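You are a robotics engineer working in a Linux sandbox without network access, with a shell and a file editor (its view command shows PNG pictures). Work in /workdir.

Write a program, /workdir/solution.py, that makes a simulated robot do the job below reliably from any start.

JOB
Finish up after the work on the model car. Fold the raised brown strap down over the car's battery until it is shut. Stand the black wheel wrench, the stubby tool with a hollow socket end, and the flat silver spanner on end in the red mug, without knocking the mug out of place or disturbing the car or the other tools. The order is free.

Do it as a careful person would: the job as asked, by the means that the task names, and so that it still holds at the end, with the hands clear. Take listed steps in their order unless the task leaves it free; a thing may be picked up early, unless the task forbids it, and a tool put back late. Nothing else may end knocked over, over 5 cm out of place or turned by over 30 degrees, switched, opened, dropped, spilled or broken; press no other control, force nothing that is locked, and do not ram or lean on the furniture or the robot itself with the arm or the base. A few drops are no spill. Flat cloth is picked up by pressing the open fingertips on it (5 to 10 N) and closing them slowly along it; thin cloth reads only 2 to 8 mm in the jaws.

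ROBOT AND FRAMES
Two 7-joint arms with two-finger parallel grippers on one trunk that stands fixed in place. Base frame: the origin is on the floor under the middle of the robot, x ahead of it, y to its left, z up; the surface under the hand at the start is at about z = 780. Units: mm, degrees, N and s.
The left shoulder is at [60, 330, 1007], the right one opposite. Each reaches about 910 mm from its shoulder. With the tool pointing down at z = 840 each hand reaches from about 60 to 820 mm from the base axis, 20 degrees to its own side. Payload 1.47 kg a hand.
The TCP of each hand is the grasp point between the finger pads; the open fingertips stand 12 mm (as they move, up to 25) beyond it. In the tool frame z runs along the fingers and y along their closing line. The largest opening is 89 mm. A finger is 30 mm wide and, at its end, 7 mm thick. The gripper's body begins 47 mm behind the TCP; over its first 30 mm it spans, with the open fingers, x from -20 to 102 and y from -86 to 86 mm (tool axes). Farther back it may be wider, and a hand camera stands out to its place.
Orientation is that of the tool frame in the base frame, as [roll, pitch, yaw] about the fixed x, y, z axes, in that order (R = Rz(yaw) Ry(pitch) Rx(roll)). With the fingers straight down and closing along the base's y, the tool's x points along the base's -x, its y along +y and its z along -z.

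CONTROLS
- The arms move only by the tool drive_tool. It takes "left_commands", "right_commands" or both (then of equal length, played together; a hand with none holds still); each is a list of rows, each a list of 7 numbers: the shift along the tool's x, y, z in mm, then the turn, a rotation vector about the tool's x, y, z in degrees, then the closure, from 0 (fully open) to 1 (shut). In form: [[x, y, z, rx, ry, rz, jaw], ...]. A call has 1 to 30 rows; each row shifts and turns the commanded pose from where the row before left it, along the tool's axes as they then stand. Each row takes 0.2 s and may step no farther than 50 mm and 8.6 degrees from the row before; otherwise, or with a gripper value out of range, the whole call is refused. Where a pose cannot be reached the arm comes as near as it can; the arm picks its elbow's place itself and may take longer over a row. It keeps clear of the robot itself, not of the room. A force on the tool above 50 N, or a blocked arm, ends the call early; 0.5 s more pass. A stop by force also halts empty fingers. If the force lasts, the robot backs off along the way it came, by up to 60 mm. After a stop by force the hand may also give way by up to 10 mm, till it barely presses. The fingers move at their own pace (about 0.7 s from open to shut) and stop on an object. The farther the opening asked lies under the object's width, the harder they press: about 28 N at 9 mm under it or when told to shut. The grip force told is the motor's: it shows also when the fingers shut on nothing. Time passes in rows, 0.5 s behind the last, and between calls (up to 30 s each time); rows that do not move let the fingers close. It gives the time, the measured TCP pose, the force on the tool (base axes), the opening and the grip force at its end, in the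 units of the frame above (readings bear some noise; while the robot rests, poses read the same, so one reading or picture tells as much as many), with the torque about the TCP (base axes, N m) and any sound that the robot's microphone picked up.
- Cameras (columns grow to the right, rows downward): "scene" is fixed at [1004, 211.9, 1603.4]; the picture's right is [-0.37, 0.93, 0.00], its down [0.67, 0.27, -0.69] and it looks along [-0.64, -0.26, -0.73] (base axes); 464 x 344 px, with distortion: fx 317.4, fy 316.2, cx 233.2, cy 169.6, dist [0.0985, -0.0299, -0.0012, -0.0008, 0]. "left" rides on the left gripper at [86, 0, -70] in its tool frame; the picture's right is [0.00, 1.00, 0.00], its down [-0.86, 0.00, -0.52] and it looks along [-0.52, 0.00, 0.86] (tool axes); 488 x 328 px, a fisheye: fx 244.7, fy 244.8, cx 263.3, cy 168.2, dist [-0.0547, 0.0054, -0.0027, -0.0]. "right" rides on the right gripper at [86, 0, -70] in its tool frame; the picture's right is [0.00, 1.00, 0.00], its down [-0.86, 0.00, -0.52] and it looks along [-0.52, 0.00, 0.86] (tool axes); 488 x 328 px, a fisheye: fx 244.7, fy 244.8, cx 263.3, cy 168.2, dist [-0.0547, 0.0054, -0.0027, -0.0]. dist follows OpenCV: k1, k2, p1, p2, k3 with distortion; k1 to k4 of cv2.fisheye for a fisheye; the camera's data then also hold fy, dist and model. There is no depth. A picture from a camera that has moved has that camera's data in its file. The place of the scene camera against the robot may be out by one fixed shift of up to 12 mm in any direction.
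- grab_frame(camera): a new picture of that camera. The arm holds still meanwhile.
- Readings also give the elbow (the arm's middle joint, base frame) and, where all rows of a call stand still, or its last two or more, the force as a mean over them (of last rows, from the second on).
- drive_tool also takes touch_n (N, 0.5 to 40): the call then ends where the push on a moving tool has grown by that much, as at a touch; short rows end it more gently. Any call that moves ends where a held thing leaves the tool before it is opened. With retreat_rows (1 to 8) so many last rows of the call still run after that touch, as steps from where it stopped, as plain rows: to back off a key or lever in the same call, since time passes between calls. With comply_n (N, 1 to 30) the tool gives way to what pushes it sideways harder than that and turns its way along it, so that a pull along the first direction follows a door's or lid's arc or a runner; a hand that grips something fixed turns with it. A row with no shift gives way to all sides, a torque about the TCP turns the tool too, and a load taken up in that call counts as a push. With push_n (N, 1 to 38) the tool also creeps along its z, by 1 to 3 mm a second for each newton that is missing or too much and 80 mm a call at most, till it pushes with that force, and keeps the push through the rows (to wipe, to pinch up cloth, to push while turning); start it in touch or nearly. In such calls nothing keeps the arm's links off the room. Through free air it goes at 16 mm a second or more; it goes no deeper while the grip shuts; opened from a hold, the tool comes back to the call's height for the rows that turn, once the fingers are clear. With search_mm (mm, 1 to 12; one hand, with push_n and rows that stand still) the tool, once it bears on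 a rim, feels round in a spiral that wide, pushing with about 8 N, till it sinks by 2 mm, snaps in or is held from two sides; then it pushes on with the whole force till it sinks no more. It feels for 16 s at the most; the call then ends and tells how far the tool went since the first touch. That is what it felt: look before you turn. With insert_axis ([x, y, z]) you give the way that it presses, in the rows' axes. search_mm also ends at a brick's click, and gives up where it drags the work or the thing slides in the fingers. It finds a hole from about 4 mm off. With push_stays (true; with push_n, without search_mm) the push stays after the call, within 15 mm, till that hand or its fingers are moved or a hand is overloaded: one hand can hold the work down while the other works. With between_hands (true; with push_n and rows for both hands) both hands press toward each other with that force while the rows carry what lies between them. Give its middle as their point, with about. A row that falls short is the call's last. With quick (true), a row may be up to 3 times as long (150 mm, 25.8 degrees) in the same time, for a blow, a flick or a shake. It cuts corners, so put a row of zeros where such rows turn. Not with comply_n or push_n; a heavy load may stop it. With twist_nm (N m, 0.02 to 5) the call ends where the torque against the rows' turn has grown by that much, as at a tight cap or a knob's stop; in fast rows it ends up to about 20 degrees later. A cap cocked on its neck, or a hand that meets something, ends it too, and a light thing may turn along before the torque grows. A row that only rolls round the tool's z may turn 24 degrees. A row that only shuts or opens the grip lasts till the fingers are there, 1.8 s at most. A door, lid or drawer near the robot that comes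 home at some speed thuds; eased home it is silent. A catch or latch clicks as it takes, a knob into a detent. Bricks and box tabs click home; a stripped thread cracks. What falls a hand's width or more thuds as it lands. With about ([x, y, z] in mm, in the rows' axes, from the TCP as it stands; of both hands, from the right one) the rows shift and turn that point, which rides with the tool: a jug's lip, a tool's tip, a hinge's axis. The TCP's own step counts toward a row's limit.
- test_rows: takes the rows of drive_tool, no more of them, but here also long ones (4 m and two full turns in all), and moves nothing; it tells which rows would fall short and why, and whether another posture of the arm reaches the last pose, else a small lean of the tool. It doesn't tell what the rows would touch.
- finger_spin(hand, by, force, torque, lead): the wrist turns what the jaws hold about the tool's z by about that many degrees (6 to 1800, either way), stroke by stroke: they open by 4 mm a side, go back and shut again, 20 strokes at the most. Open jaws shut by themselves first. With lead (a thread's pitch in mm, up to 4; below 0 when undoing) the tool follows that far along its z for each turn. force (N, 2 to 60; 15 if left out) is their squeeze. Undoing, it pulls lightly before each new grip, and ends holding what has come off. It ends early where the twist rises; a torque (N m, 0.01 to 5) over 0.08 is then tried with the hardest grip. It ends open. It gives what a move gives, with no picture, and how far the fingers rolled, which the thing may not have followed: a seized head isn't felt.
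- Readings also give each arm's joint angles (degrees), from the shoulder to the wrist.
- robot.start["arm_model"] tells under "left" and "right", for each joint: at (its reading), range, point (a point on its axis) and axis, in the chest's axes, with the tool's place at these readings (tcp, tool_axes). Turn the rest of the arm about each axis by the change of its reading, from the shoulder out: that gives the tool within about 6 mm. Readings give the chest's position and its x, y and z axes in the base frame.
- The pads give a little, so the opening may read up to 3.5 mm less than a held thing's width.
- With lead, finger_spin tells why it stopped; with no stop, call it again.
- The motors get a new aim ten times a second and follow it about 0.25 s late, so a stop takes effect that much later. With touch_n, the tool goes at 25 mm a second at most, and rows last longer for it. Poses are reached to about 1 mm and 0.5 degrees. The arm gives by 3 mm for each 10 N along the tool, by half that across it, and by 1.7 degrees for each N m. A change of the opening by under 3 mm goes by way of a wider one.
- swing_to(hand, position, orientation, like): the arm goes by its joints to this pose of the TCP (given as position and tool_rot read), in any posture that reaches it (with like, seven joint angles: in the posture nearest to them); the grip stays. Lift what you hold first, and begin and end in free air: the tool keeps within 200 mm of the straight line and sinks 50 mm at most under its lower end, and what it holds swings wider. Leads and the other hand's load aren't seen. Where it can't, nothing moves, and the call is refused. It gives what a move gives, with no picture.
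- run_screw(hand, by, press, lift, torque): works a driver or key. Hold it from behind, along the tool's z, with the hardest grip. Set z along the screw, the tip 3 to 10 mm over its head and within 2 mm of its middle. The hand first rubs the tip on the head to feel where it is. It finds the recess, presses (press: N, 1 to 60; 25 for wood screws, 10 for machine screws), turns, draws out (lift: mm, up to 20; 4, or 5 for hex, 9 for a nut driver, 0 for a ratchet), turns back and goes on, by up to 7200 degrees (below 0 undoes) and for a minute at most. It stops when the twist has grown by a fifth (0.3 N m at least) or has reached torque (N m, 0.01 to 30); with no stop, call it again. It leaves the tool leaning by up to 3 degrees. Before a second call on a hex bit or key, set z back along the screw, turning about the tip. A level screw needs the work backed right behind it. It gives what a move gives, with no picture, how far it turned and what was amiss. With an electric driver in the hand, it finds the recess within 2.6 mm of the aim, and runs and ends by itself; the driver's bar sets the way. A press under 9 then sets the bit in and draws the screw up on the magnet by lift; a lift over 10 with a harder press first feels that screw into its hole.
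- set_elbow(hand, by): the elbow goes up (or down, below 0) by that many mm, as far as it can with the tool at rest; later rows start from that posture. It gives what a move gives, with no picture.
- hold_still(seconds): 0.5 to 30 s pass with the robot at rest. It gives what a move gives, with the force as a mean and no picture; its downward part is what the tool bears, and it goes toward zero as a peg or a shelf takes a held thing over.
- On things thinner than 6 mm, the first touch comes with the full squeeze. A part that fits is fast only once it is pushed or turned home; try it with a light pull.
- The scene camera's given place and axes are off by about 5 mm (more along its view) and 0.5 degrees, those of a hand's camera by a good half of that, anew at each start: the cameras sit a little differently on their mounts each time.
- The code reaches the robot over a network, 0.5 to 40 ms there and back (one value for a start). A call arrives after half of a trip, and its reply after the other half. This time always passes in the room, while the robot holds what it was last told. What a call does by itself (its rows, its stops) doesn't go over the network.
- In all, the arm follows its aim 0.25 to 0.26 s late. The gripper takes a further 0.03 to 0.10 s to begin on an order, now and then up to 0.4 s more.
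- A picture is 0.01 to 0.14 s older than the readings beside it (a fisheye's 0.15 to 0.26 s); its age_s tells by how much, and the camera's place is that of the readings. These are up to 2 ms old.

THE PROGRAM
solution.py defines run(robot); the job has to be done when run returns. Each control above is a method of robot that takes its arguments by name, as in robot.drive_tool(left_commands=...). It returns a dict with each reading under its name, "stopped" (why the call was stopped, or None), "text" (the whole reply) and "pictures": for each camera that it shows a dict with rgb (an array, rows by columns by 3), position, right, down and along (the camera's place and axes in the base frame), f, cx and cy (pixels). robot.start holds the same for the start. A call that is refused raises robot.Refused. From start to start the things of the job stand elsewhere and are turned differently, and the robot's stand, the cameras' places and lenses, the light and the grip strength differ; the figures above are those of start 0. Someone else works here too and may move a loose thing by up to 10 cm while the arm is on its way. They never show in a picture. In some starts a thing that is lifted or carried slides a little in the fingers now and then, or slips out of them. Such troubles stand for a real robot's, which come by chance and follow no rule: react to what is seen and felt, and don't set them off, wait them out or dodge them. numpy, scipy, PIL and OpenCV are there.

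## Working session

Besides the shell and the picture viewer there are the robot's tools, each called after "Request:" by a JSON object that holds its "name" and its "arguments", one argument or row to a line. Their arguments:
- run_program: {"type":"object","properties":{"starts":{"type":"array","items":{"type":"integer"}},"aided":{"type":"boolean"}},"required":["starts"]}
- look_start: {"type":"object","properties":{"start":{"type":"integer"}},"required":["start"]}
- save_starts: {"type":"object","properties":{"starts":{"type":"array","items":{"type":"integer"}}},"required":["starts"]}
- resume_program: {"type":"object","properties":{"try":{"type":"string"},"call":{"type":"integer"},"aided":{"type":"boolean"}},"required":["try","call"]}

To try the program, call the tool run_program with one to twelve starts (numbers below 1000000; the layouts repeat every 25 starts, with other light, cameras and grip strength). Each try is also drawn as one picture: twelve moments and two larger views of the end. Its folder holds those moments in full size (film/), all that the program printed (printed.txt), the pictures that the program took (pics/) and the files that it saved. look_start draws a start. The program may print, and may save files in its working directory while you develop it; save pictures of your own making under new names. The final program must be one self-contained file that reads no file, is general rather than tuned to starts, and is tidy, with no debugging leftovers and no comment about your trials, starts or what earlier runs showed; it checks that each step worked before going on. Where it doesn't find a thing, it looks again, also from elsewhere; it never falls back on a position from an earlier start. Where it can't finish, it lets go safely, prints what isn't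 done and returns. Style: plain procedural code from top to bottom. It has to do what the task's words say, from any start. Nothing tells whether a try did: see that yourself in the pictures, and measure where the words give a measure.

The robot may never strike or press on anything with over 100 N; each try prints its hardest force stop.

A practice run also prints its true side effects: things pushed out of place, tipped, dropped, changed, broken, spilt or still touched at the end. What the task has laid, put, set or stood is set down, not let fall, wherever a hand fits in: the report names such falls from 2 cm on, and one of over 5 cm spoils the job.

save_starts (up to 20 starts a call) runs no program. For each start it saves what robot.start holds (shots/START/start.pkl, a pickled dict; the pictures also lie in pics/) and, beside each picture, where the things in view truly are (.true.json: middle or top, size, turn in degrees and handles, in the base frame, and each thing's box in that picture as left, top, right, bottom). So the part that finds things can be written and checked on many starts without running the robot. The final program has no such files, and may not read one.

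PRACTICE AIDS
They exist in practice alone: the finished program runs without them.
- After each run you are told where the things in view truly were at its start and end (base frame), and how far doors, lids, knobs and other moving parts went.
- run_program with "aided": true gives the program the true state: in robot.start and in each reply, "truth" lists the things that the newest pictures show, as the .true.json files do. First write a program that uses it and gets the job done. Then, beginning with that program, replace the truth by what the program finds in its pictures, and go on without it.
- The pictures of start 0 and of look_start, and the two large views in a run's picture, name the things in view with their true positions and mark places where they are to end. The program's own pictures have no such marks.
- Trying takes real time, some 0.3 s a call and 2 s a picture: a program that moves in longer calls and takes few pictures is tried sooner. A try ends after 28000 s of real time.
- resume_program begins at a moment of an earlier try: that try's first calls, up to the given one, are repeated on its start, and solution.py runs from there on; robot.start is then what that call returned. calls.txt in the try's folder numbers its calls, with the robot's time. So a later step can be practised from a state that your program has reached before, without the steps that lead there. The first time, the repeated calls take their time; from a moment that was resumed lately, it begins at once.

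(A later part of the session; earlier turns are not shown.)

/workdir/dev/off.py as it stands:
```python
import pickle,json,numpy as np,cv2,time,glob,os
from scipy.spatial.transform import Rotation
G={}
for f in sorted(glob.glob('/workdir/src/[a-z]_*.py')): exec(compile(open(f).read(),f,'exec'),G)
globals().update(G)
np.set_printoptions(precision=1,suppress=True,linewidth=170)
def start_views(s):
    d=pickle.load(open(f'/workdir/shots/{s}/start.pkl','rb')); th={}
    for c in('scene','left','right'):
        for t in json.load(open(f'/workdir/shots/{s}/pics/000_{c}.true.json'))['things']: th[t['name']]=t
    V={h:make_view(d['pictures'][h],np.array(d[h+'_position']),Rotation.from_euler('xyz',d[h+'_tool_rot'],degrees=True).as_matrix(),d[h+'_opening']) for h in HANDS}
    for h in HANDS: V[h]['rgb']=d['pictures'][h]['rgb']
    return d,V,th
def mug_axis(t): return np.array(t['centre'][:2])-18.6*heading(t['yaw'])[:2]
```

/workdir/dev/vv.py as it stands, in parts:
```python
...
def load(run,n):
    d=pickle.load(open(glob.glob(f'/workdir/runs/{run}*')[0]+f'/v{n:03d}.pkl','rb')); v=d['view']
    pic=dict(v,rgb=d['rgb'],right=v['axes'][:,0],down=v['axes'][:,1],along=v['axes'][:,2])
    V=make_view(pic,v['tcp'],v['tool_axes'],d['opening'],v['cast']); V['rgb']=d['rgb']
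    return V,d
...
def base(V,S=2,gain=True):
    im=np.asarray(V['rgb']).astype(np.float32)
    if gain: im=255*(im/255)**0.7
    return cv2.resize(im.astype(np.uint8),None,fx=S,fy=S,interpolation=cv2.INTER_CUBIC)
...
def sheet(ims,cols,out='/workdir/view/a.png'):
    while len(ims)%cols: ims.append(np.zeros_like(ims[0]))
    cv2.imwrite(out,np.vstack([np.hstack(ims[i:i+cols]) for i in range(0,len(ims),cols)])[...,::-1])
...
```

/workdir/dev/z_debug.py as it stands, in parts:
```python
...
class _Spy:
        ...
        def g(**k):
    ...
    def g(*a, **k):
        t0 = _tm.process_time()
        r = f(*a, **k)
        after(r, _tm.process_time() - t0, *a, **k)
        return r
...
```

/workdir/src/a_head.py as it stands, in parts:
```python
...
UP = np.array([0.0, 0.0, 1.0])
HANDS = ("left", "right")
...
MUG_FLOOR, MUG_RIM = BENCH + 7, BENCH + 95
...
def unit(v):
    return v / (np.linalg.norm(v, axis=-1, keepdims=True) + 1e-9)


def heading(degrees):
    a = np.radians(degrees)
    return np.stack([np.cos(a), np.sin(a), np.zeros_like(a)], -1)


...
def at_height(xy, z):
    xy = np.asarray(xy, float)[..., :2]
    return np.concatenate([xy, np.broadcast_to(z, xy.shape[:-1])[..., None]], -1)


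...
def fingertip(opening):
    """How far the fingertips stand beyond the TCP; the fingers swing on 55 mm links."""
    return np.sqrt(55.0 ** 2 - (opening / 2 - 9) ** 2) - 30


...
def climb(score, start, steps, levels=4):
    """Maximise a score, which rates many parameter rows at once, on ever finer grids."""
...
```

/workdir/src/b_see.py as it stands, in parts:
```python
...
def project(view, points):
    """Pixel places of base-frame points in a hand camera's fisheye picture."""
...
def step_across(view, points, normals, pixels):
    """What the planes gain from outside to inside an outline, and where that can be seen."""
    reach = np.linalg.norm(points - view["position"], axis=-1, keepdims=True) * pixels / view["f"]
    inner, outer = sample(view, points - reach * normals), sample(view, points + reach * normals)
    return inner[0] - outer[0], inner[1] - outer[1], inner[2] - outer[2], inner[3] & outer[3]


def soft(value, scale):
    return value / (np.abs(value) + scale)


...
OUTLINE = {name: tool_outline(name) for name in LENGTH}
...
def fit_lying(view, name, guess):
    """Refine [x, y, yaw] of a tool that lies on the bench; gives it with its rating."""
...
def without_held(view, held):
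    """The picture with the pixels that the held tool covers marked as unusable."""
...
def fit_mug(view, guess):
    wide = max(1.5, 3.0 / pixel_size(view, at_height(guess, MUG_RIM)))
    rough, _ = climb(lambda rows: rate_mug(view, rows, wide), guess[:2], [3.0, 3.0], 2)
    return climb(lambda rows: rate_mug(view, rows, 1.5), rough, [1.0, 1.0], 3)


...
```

View /workdir/view/a.png

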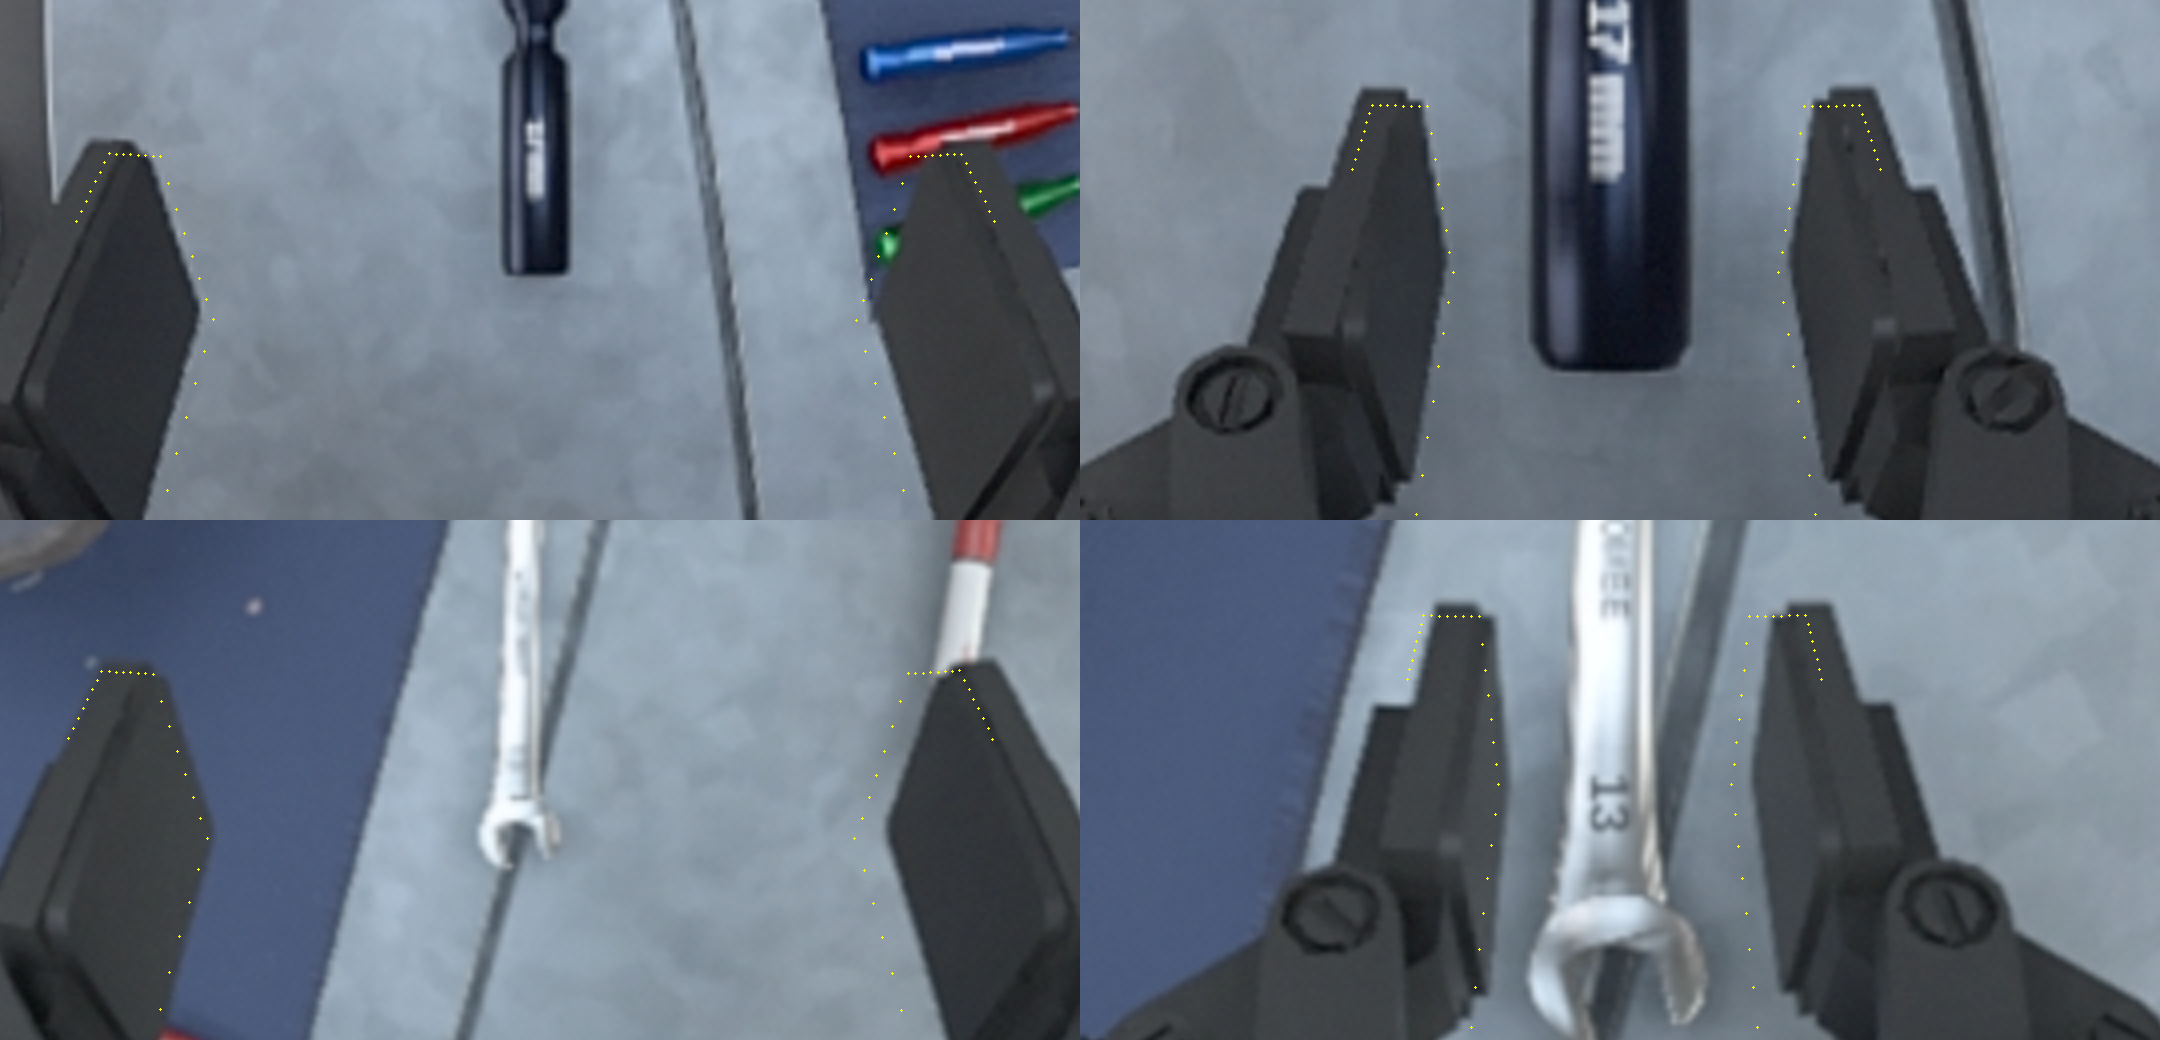

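```bash
cd /workdir/dev; cat > t9.py <<'E'
from vv import *
def finger_edges(opening):
    w,tip=opening/2,fingertip(opening)
    edges=[([15,w+7,tip-11],[15,w+7,tip-1],[0,1,0]),([15,w+6,tip],[15,w+3,tip],[0,0,1]),
           ([12,w,tip-1],[-12,w,tip-1],[0,-1,0]),([-14,w,tip-5],[-14,w,tip-35],[0,-1,0])]
    rows=np.vstack([np.c_[np.linspace(a,b,8),np.tile(n,(8,1))] for a,b,n in edges])
    return np.vstack([rows,rows*[1,-1,1,1,-1,1]])
def fit_cam(V,opening):
    E=finger_edges(opening); R=V['tool_axes']; P=V['tcp']+E[:,:3]@R.T; N=E[:,3:]@R.T
    def rate(sh,px):
        light,_,_,_=step_across(V,P-(sh@R.T)[:,None],N,px)
        return soft(-light,0.4).mean(1)
    grid=np.array(list(itertools.product(np.arange(-6,6.1,1.5),repeat=3)))
    b=grid[np.argmax(rate(grid,3.))]
    b,_=climb(lambda s:rate(s,2.),b,[.8]*3,1)
    return climb(lambda s:rate(s,1.3),b,[.4]*3,3)
if __name__=='__main__':
  A=[]
  for s in range(25):
    d,V,th=start_views(s); o=''
    for h in HANDS:
        b,r=fit_cam(V[h],d[h+'_opening']); o+=f' {h[0]} {b} {r:.2f}'; A.append(b)
    print(s,o)
  print(np.mean(A,0),np.median(A,0),np.std(A,0))
  for run in ('007_start1','007_start3'):
    for f in sorted(glob.glob(f'/workdir/runs/{run}/v*.pkl')):
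        n=int(f[-7:-4]); V,d=load(run,n)
        if d['opening']>30:
            b,r=fit_cam(V,d['opening']); print(run,n,d['hand'],d['opening'],b,'%.2f'%r)
E
python3 t9.py
```

```text
0  l [-0.7  1.7  0. ] 0.31 r [1.5 3.4 0.4] 0.31
1  l [-5.6  0.7  4.4] 0.32 r [-3.2 -0.9  2.1] 0.50
2  l [ 1.1 -2.5  1.3] 0.38 r [-0.5  0.7  2.4] 0.47
3  l [-3.5 -1.5  2.2] 0.40 r [ 0.6 -1.6  2.5] 0.30
4  l [ 4.1 -4.1 -2.1] 0.31 r [ 5.9 -0.1 -2.8] 0.41
5  l [-2.1  0.8  0.8] 0.47 r [ 0.3 -0.6 -0.2] 0.44
6  l [2.1 0.7 1.1] 0.37 r [-0.8  1.6  1.8] 0.38
7  l [-0.6  0.4  3.7] 0.33 r [ 3.  -0.7  3.4] 0.40
8  l [0.9 1.1 2.4] 0.33 r [-1.  -1.6  6.1] 0.38
9  l [ 0.2  0.1 -2.8] 0.37 r [3.4 1.8 4.7] 0.43
10  l [-2.5 -0.4  2.5] 0.40 r [ 6.9 -1.3 -4.2] 0.25
11  l [ 0.3  3.7 -1.8] 0.43 r [ 2.  -2.9  1.5] 0.31
12  l [-0.5 -0.9  1. ] 0.41 r [0.5 3.4 4.9] 0.29
13  l [-3.5  3.4  0. ] 0.44 r [-1.6  1.1  6.9] 0.42
14  l [-0.8 -0.7  0.1] 0.42 r [-1.2  1.7  1.8] 0.38
15  l [-2.   1.9  4.5] 0.36 r [-4.  -0.3 -0.9] 0.32
16  l [-0.2 -2.8  1.8] 0.29 r [-1.3  0.4 -0.5] 0.44
17  l [-0.4  1.9  1.2] 0.40 r [-0.6  2.7  4.2] 0.46
18  l [1.4 0.6 2.5] 0.42 r [1.  1.3 1.8] 0.36
19  l [-0.8  1.5  4.6] 0.31 r [-2.4  2.4  0.9] 0.35
20  l [ 0.   0.9 -4. ] 0.34 r [-0.8 -1.2  2.5] 0.45
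21  l [-3.3  3.4  2.9] 0.38 r [-5.   0.6  6.2] 0.34
22  l [ 4.1  2.7 -2.6] 0.38 r [-3.1 -0.6 -3.8] 0.29
23  l [-1.3  2.3  1.3] 0.38 r [ 0.5 -1.4 -0.8] 0.35
24  l [0.6 0.8 1.6] 0.42 r [ 5.7  1.1 -1.8] 0.48
[-0.1  0.5  1.3] [-0.5  0.7  1.6] [2.6 1.8 2.6]
007_start1 1 right 89.2 [-3.2 -1.   2.5] 0.51
007_start1 2 right 89.2 [-3.8 -1.3  1.1] 0.50
007_start1 3 right 88.6 [-3.8 -0.9  3.2] 0.52
007_start1 4 right 88.6 [-4.6 -0.5  2.6] 0.46
007_start1 5 right 88.6 [-4.6 -0.3  2.9] 0.52
007_start1 6 right 46.5 [-4.4 -0.1  2.5] 0.66
007_start1 7 right 46.0 [-5.  -0.2  3.3] 0.66
007_start1 14 right 39.8 [-4.5 -0.9  4.1] 0.58
007_start1 15 right 39.8 [-4.5 -0.8  3.8] 0.51
007_start1 16 right 88.7 [-4.7 -0.2  1.2] 0.43
007_start1 17 right 45.6 [-4.6 -0.6  2.8] 0.66
007_start1 18 right 45.6 [-5.1 -0.5  2.9] 0.66
007_start1 22 right 88.7 [-4.9 -0.7  2.3] 0.54
007_start1 23 right 45.6 [-5.2 -0.2  3.2] 0.66
007_start1 24 right 45.6 [-4.9 -0.3  2.7] 0.62
007_start1 31 right 88.5 [-3.6 -0.6  3.3] 0.55
007_start1 32 right 33.5 [-3.7 -0.3  3.6] 0.67
007_start1 33 right 33.5 [-3.7 -0.3  3.6] 0.65
007_start1 46 left 88.8 [-3.  -1.5  2.5] 0.61
007_start3 1 right 88.8 [ 0.3 -1.4  3.3] 0.52
007_start3 2 right 88.8 [ 0.  -1.2 -0.5] 0.41
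007_start3 3 right 88.8 [ 0.1 -1.4  3.2] 0.51
007_start3 4 right 88.8 [-0.5 -1.5  0.4] 0.44
007_start3 5 right 88.8 [-1.1 -1.8  2.6] 0.54
007_start3 6 right 45.4 [-1.2 -2.2  3.4] 0.60
007_start3 7 right 45.4 [-1.2 -2.   3.2] 0.58
007_start3 14 right 40.0 [-9.1 -6.3 -9.9] 0.34
007_start3 15 left 88.7 [-2.6 -2.2  0.2] 0.41
007_start3 16 left 88.7 [-3.4 -2.8  1.9] 0.49
007_start3 17 left 32.8 [-3.  -2.6  2.2] 0.64
007_start3 18 left 32.8 [-3.3 -2.2  2.2] 0.62
007_start3 34 right 40.0 [ 0.3 -0.4  3.9] 0.67
```

```bash
cd /workdir/dev; python3 - <<'E'
from vv import *
ims=[]
for run,n in (('007_start3',13),('007_start3',14),('007_start3',15),('007_start3',20),('007_start3',24),('007_start1',46)):
    V,d=load(run,n); ims.append(base(V,1.6))
sheet(ims,2)
E
```

```text
(no output)
```

View /workdir/view/a.png

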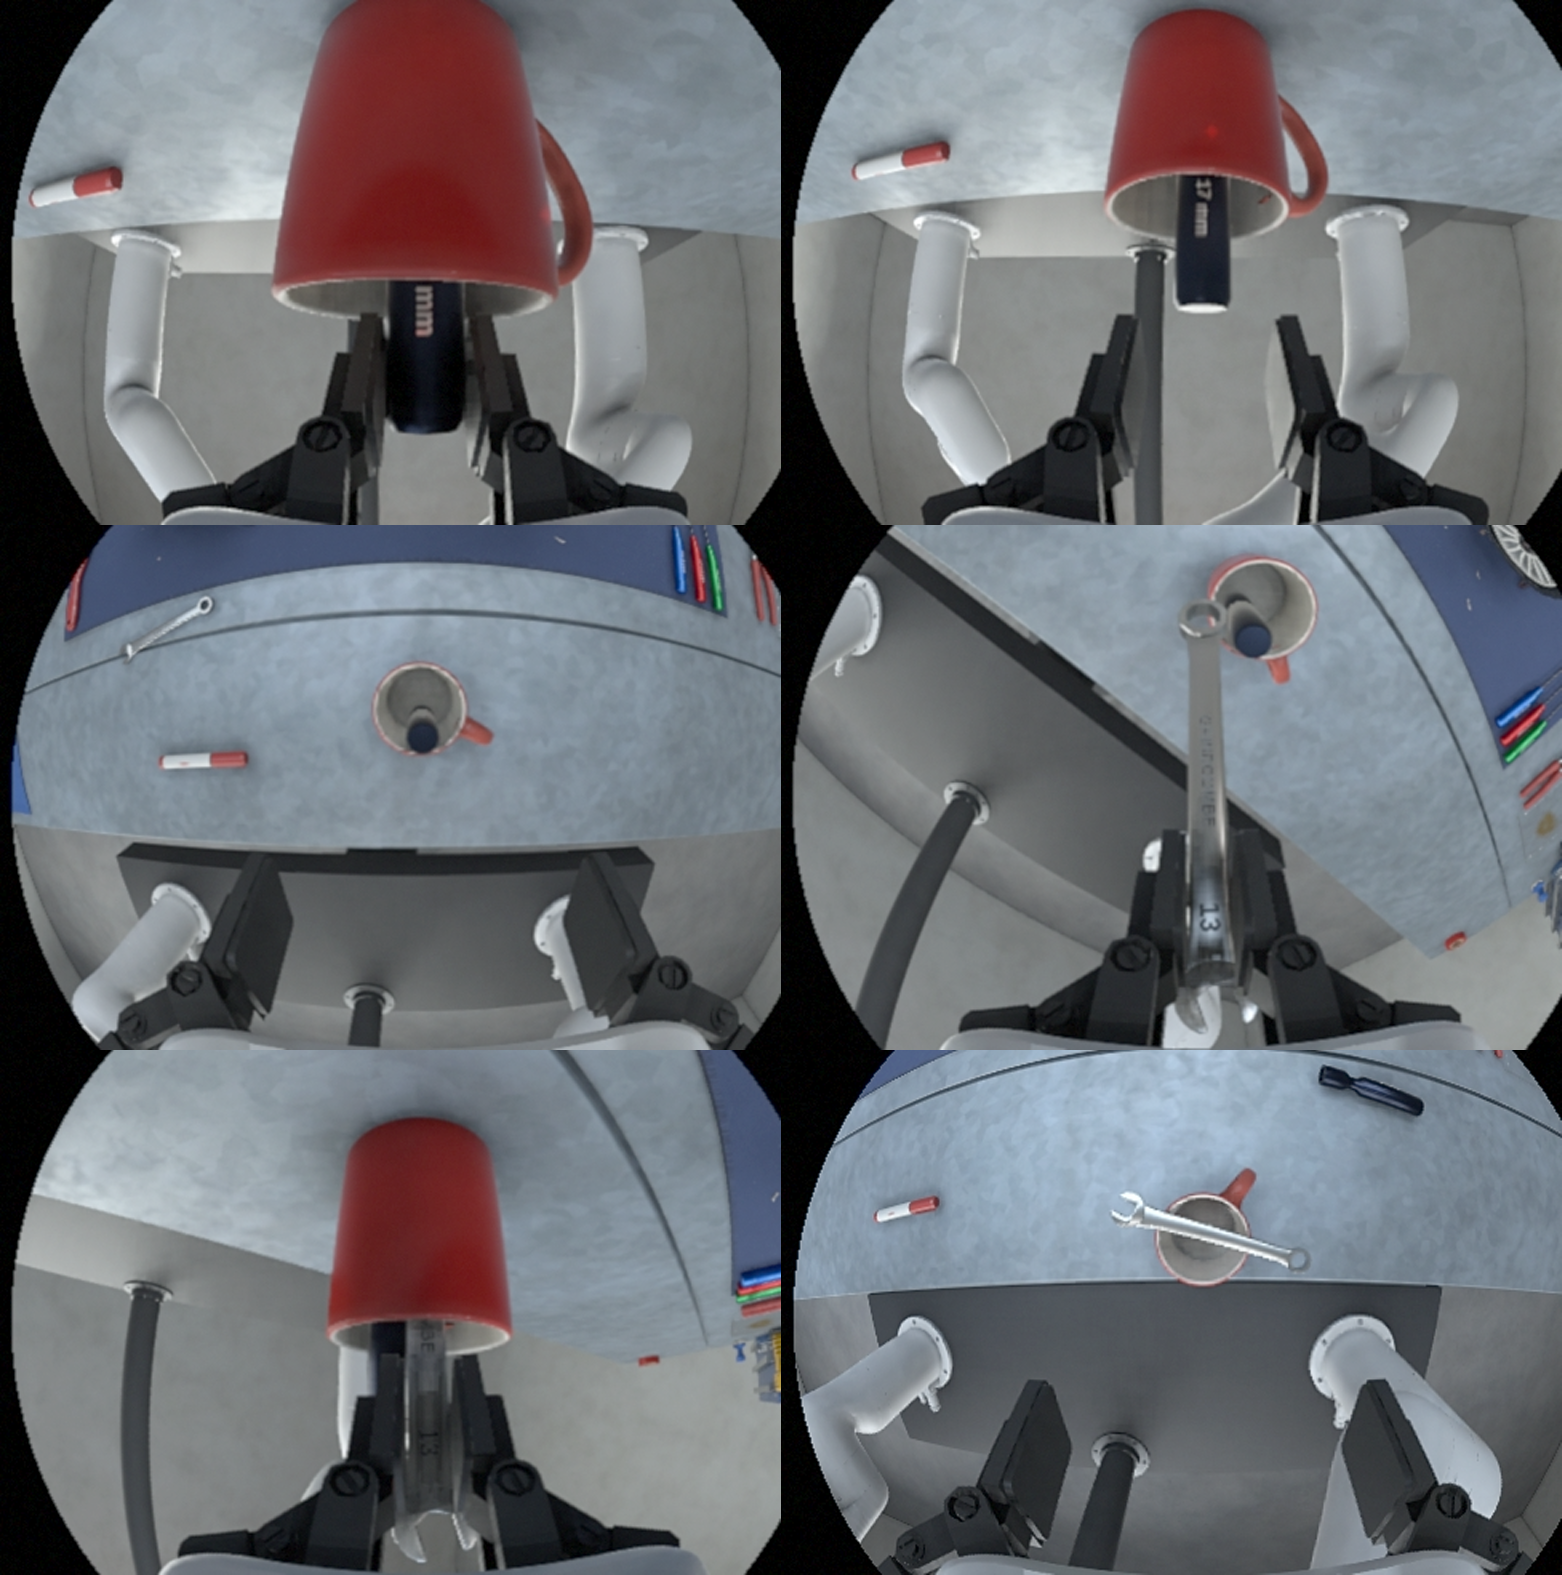

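```bash
cd /workdir/dev; cat > t10.py <<'E'
from vv import *
from t9 import fit_cam
ims=[]
for run,n,name,tn,z in (('006',141,'spanner','spanner',786),('007_start1',32,'spanner','spanner',786),('007_start2',39,'spanner','spanner',786),('007_start3',17,'spanner','spanner',786),('007_start3',19,'spanner','spanner',786),('007_start2',41,'spanner','spanner',786),('007_start1',6,'wrench','wheel wrench',793)):
    V,d=load(run,n); t=d['truth'][tn]
    p,r=fit_lying(V,name,[*t['centre'][:2],t['yaw']])
    S=8; u,v=np.meshgrid(np.arange(-100,100,1/S),np.arange(-20,20,1/S))
    P=at_height(p,z)+u[...,None]*heading(p[2])-v[...,None]*heading(p[2]+90)
    im=cv2.remap(np.asarray(V['rgb']),project(V,P).astype(np.float32),None,cv2.INTER_CUBIC)
    for a,b in OUTLINE[name][:,:2]: cv2.circle(im,(int((a+100)*S),int((20-b)*S)),1,(255,0,0),-1)
    ims.append(im[20:-20]); print(t)
sheet(ims,1)
E
python3 t10.py
```

```text
{'name': 'spanner', 'centre': [428.0, 19.0, 784.0], 'size': [174.0, 30.0, 9.0], 'yaw': -107.0, 'tilt': 1, 'foot_top_z': [778.0, 789.0], 'handles': [[427.0, 18.0, 784.0]], 'seen_at': 538}
{'name': 'spanner', 'centre': [361.0, 25.0, 784.0], 'size': [174.0, 30.0, 9.0], 'yaw': 84.0, 'tilt': 1, 'foot_top_z': [778.0, 789.0], 'handles': [[362.0, 26.0, 784.0]], 'seen_at': 132}
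{'name': 'spanner', 'centre': [407.0, 224.0, 784.0], 'size': [174.0, 30.0, 9.0], 'yaw': -133.0, 'tilt': 1, 'foot_top_z': [778.0, 789.0], 'handles': [[406.0, 224.0, 784.0]], 'seen_at': 148}
{'name': 'spanner', 'centre': [514.0, 236.0, 784.0], 'size': [174.0, 30.0, 9.0], 'yaw': 104.0, 'tilt': 1, 'foot_top_z': [778.0, 789.0], 'handles': [[515.0, 237.0, 784.0]], 'seen_at': 68}
{'name': 'spanner', 'centre': [512.0, 235.0, 784.0], 'size': [174.0, 30.0, 9.0], 'yaw': 105.0, 'tilt': 1, 'foot_top_z': [778.0, 789.0], 'handles': [[513.0, 236.0, 784.0]], 'seen_at': 75}
{'name': 'spanner', 'centre': [406.0, 225.0, 784.0], 'size': [174.0, 30.0, 9.0], 'yaw': -132.0, 'tilt': 1, 'foot_top_z': [778.0, 789.0], 'handles': [[405.0, 225.0, 784.0]], 'seen_at': 155}
{'name': 'wheel wrench', 'centre': [383.0, -315.0, 793.0], 'size': [126.0, 26.0, 26.0], 'yaw': -97.0, 'tilt': 0, 'foot_top_z': [780.0, 806.0], 'seen_at': 30}
```

View /workdir/view/a.png

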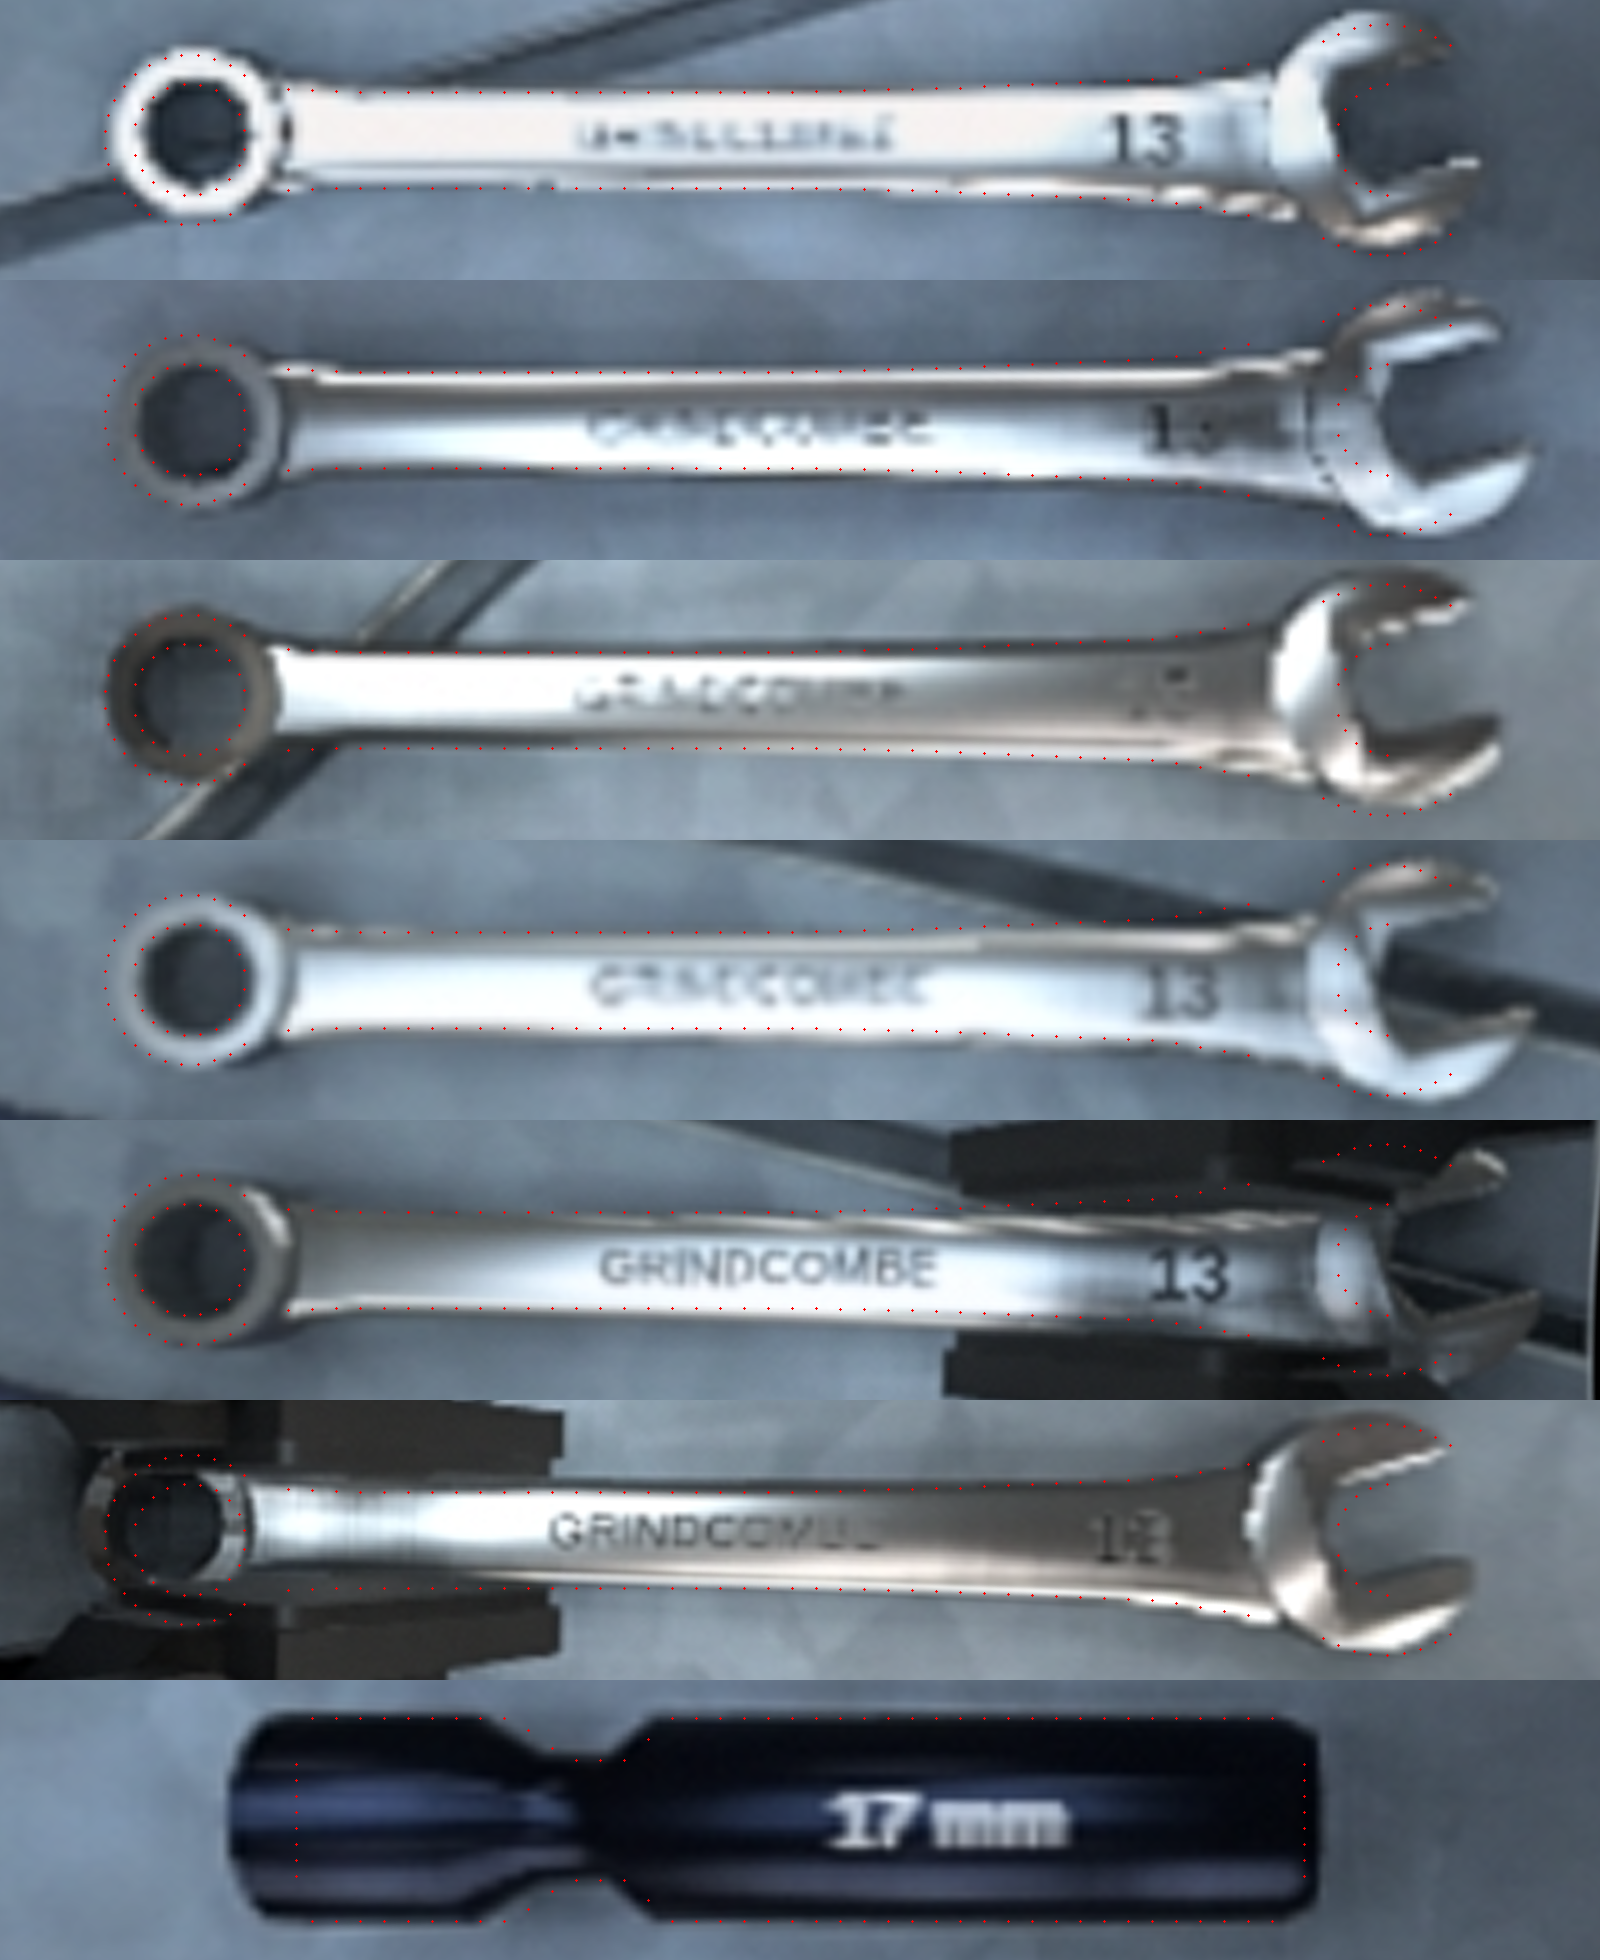

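```bash
cd /workdir/dev; cat > t11.py <<'E'
from vv import *
from t9 import fit_cam
from scipy.optimize import least_squares
obs=[]
for run in ('006','007_start1','007_start2','007_start3'):
    fs=sorted(glob.glob(glob.glob(f'/workdir/runs/{run}*')[0]+'/v*.pkl'))
    if run=='006': fs=fs[:9]+fs[21:26]+fs[139:146]
    L=[load(run,int(f[-7:-4])) for f in fs]; sh={}
    for V,d in L:
        if d['opening']>30 and not d['held']:
            b,r=fit_cam(V,d['opening'])
            if r>.58: sh.setdefault(d['hand'],[]).append(b)
    sh={h:np.mean(v,0) for h,v in sh.items()}; print(run,sh)
    for V,d in L:
        if d['hand'] not in sh: continue
        R=V['tool_axes']; V['position']=V['position']+R@(sh[d['hand']]-[0,0,2])
        for name,tn in (('wrench','wheel wrench'),('spanner','spanner'),('mug','mug')):
            t=d['truth'].get(tn)
            if t is None or t['seen_at']!=d['calls']: continue
            if name=='mug':
                W=without_held(V,d['held']) if d['held'] else V
                c=mug_axis(t); z=MUG_RIM
                if V['position'][2]<940: continue
                p,r=fit_mug(W,c)
                if r<.45: continue
            else:
                if t['centre'][2]>796 or d['held']: continue
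                c=np.array(t['centre'][:2]); z=t['centre'][2]; p,r=fit_lying(V,name,[*c,t['yaw']])
                if r<.5: continue
            ray=at_height(c,z)-V['position']
            if np.linalg.norm(ray)>340: continue
            obs.append((run,d['hand'],name,p[:2]-c,ray,R))
def pred(o,x):
    s=o[5]@x[:3]-UP*(x[3] if o[2]=='mug' else 0); return s[:2]-o[4][:2]*s[2]/o[4][2]
f=lambda x: np.concatenate([o[3]+pred(o,x) for o in obs])
s=least_squares(f,np.zeros(4),loss='soft_l1'); print('extra shift',s.x,'rms',np.sqrt(np.mean(f(np.zeros(4))**2)),np.sqrt(np.mean(f(s.x)**2)),len(obs))
import collections; g=collections.defaultdict(list)
for o in obs:
    e=o[3]+pred(o,s.x); a=unit(o[5][:2,0]); g[o[:3]].append([e@a,e@[-a[1],a[0]]])
for k,v in g.items(): print(k,len(v),np.mean(v,0),np.std(v,0))
E
python3 t11.py
```

```text
006 {'left': array([ 2.4,  1.3, -2.1])}
007_start1 {'right': array([-4.6, -0.4,  3.2]), 'left': array([-3. , -1.5,  2.5])}
007_start2 {'right': array([-1.3,  1.1,  2.7]), 'left': array([-0.2, -1.8,  3.2])}
007_start3 {'right': array([-0.5, -1.3,  3.7]), 'left': array([-3.1, -2.4,  2.2])}
extra shift [ 0.3 -0.  -1.1  0.8] rms 1.6150185397452657 1.5592386993827785 86
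('006', 'left', 'wrench') 3 [-0.1 -0.1] [0.9 0.1]
('006', 'left', 'mug') 6 [-0.3  0. ] [0.6 1.5]
('006', 'left', 'spanner') 3 [2.  0.9] [1.6 0.6]
('007_start1', 'right', 'wrench') 9 [ 0.  -0.1] [0.4 0.2]
('007_start1', 'right', 'mug') 12 [-0.5 -0.3] [1.1 0.9]
('007_start1', 'right', 'spanner') 3 [0.7 0.4] [0.9 0.5]
('007_start1', 'left', 'mug') 1 [1.3 0.5] [0. 0.]
('007_start2', 'right', 'wrench') 5 [-2.2  1.5] [4.5 2.3]
('007_start2', 'right', 'mug') 11 [-1.1  1. ] [1.2 1.3]
('007_start2', 'left', 'mug') 12 [ 1.1 -1.1] [0.8 0.4]
('007_start2', 'left', 'wrench') 3 [-0.8  1.3] [0.4 1.2]
('007_start2', 'left', 'spanner') 3 [-0.1 -0.5] [1.2 0.6]
('007_start3', 'right', 'wrench') 3 [-0.2 -0.9] [1.3 0.3]
('007_start3', 'right', 'mug') 2 [-0.4 -0.8] [1.  1.7]
('007_start3', 'left', 'mug') 7 [0. 0.] [0.9 0.4]
('007_start3', 'left', 'spanner') 3 [3.  1.1] [1.  0.8]
```

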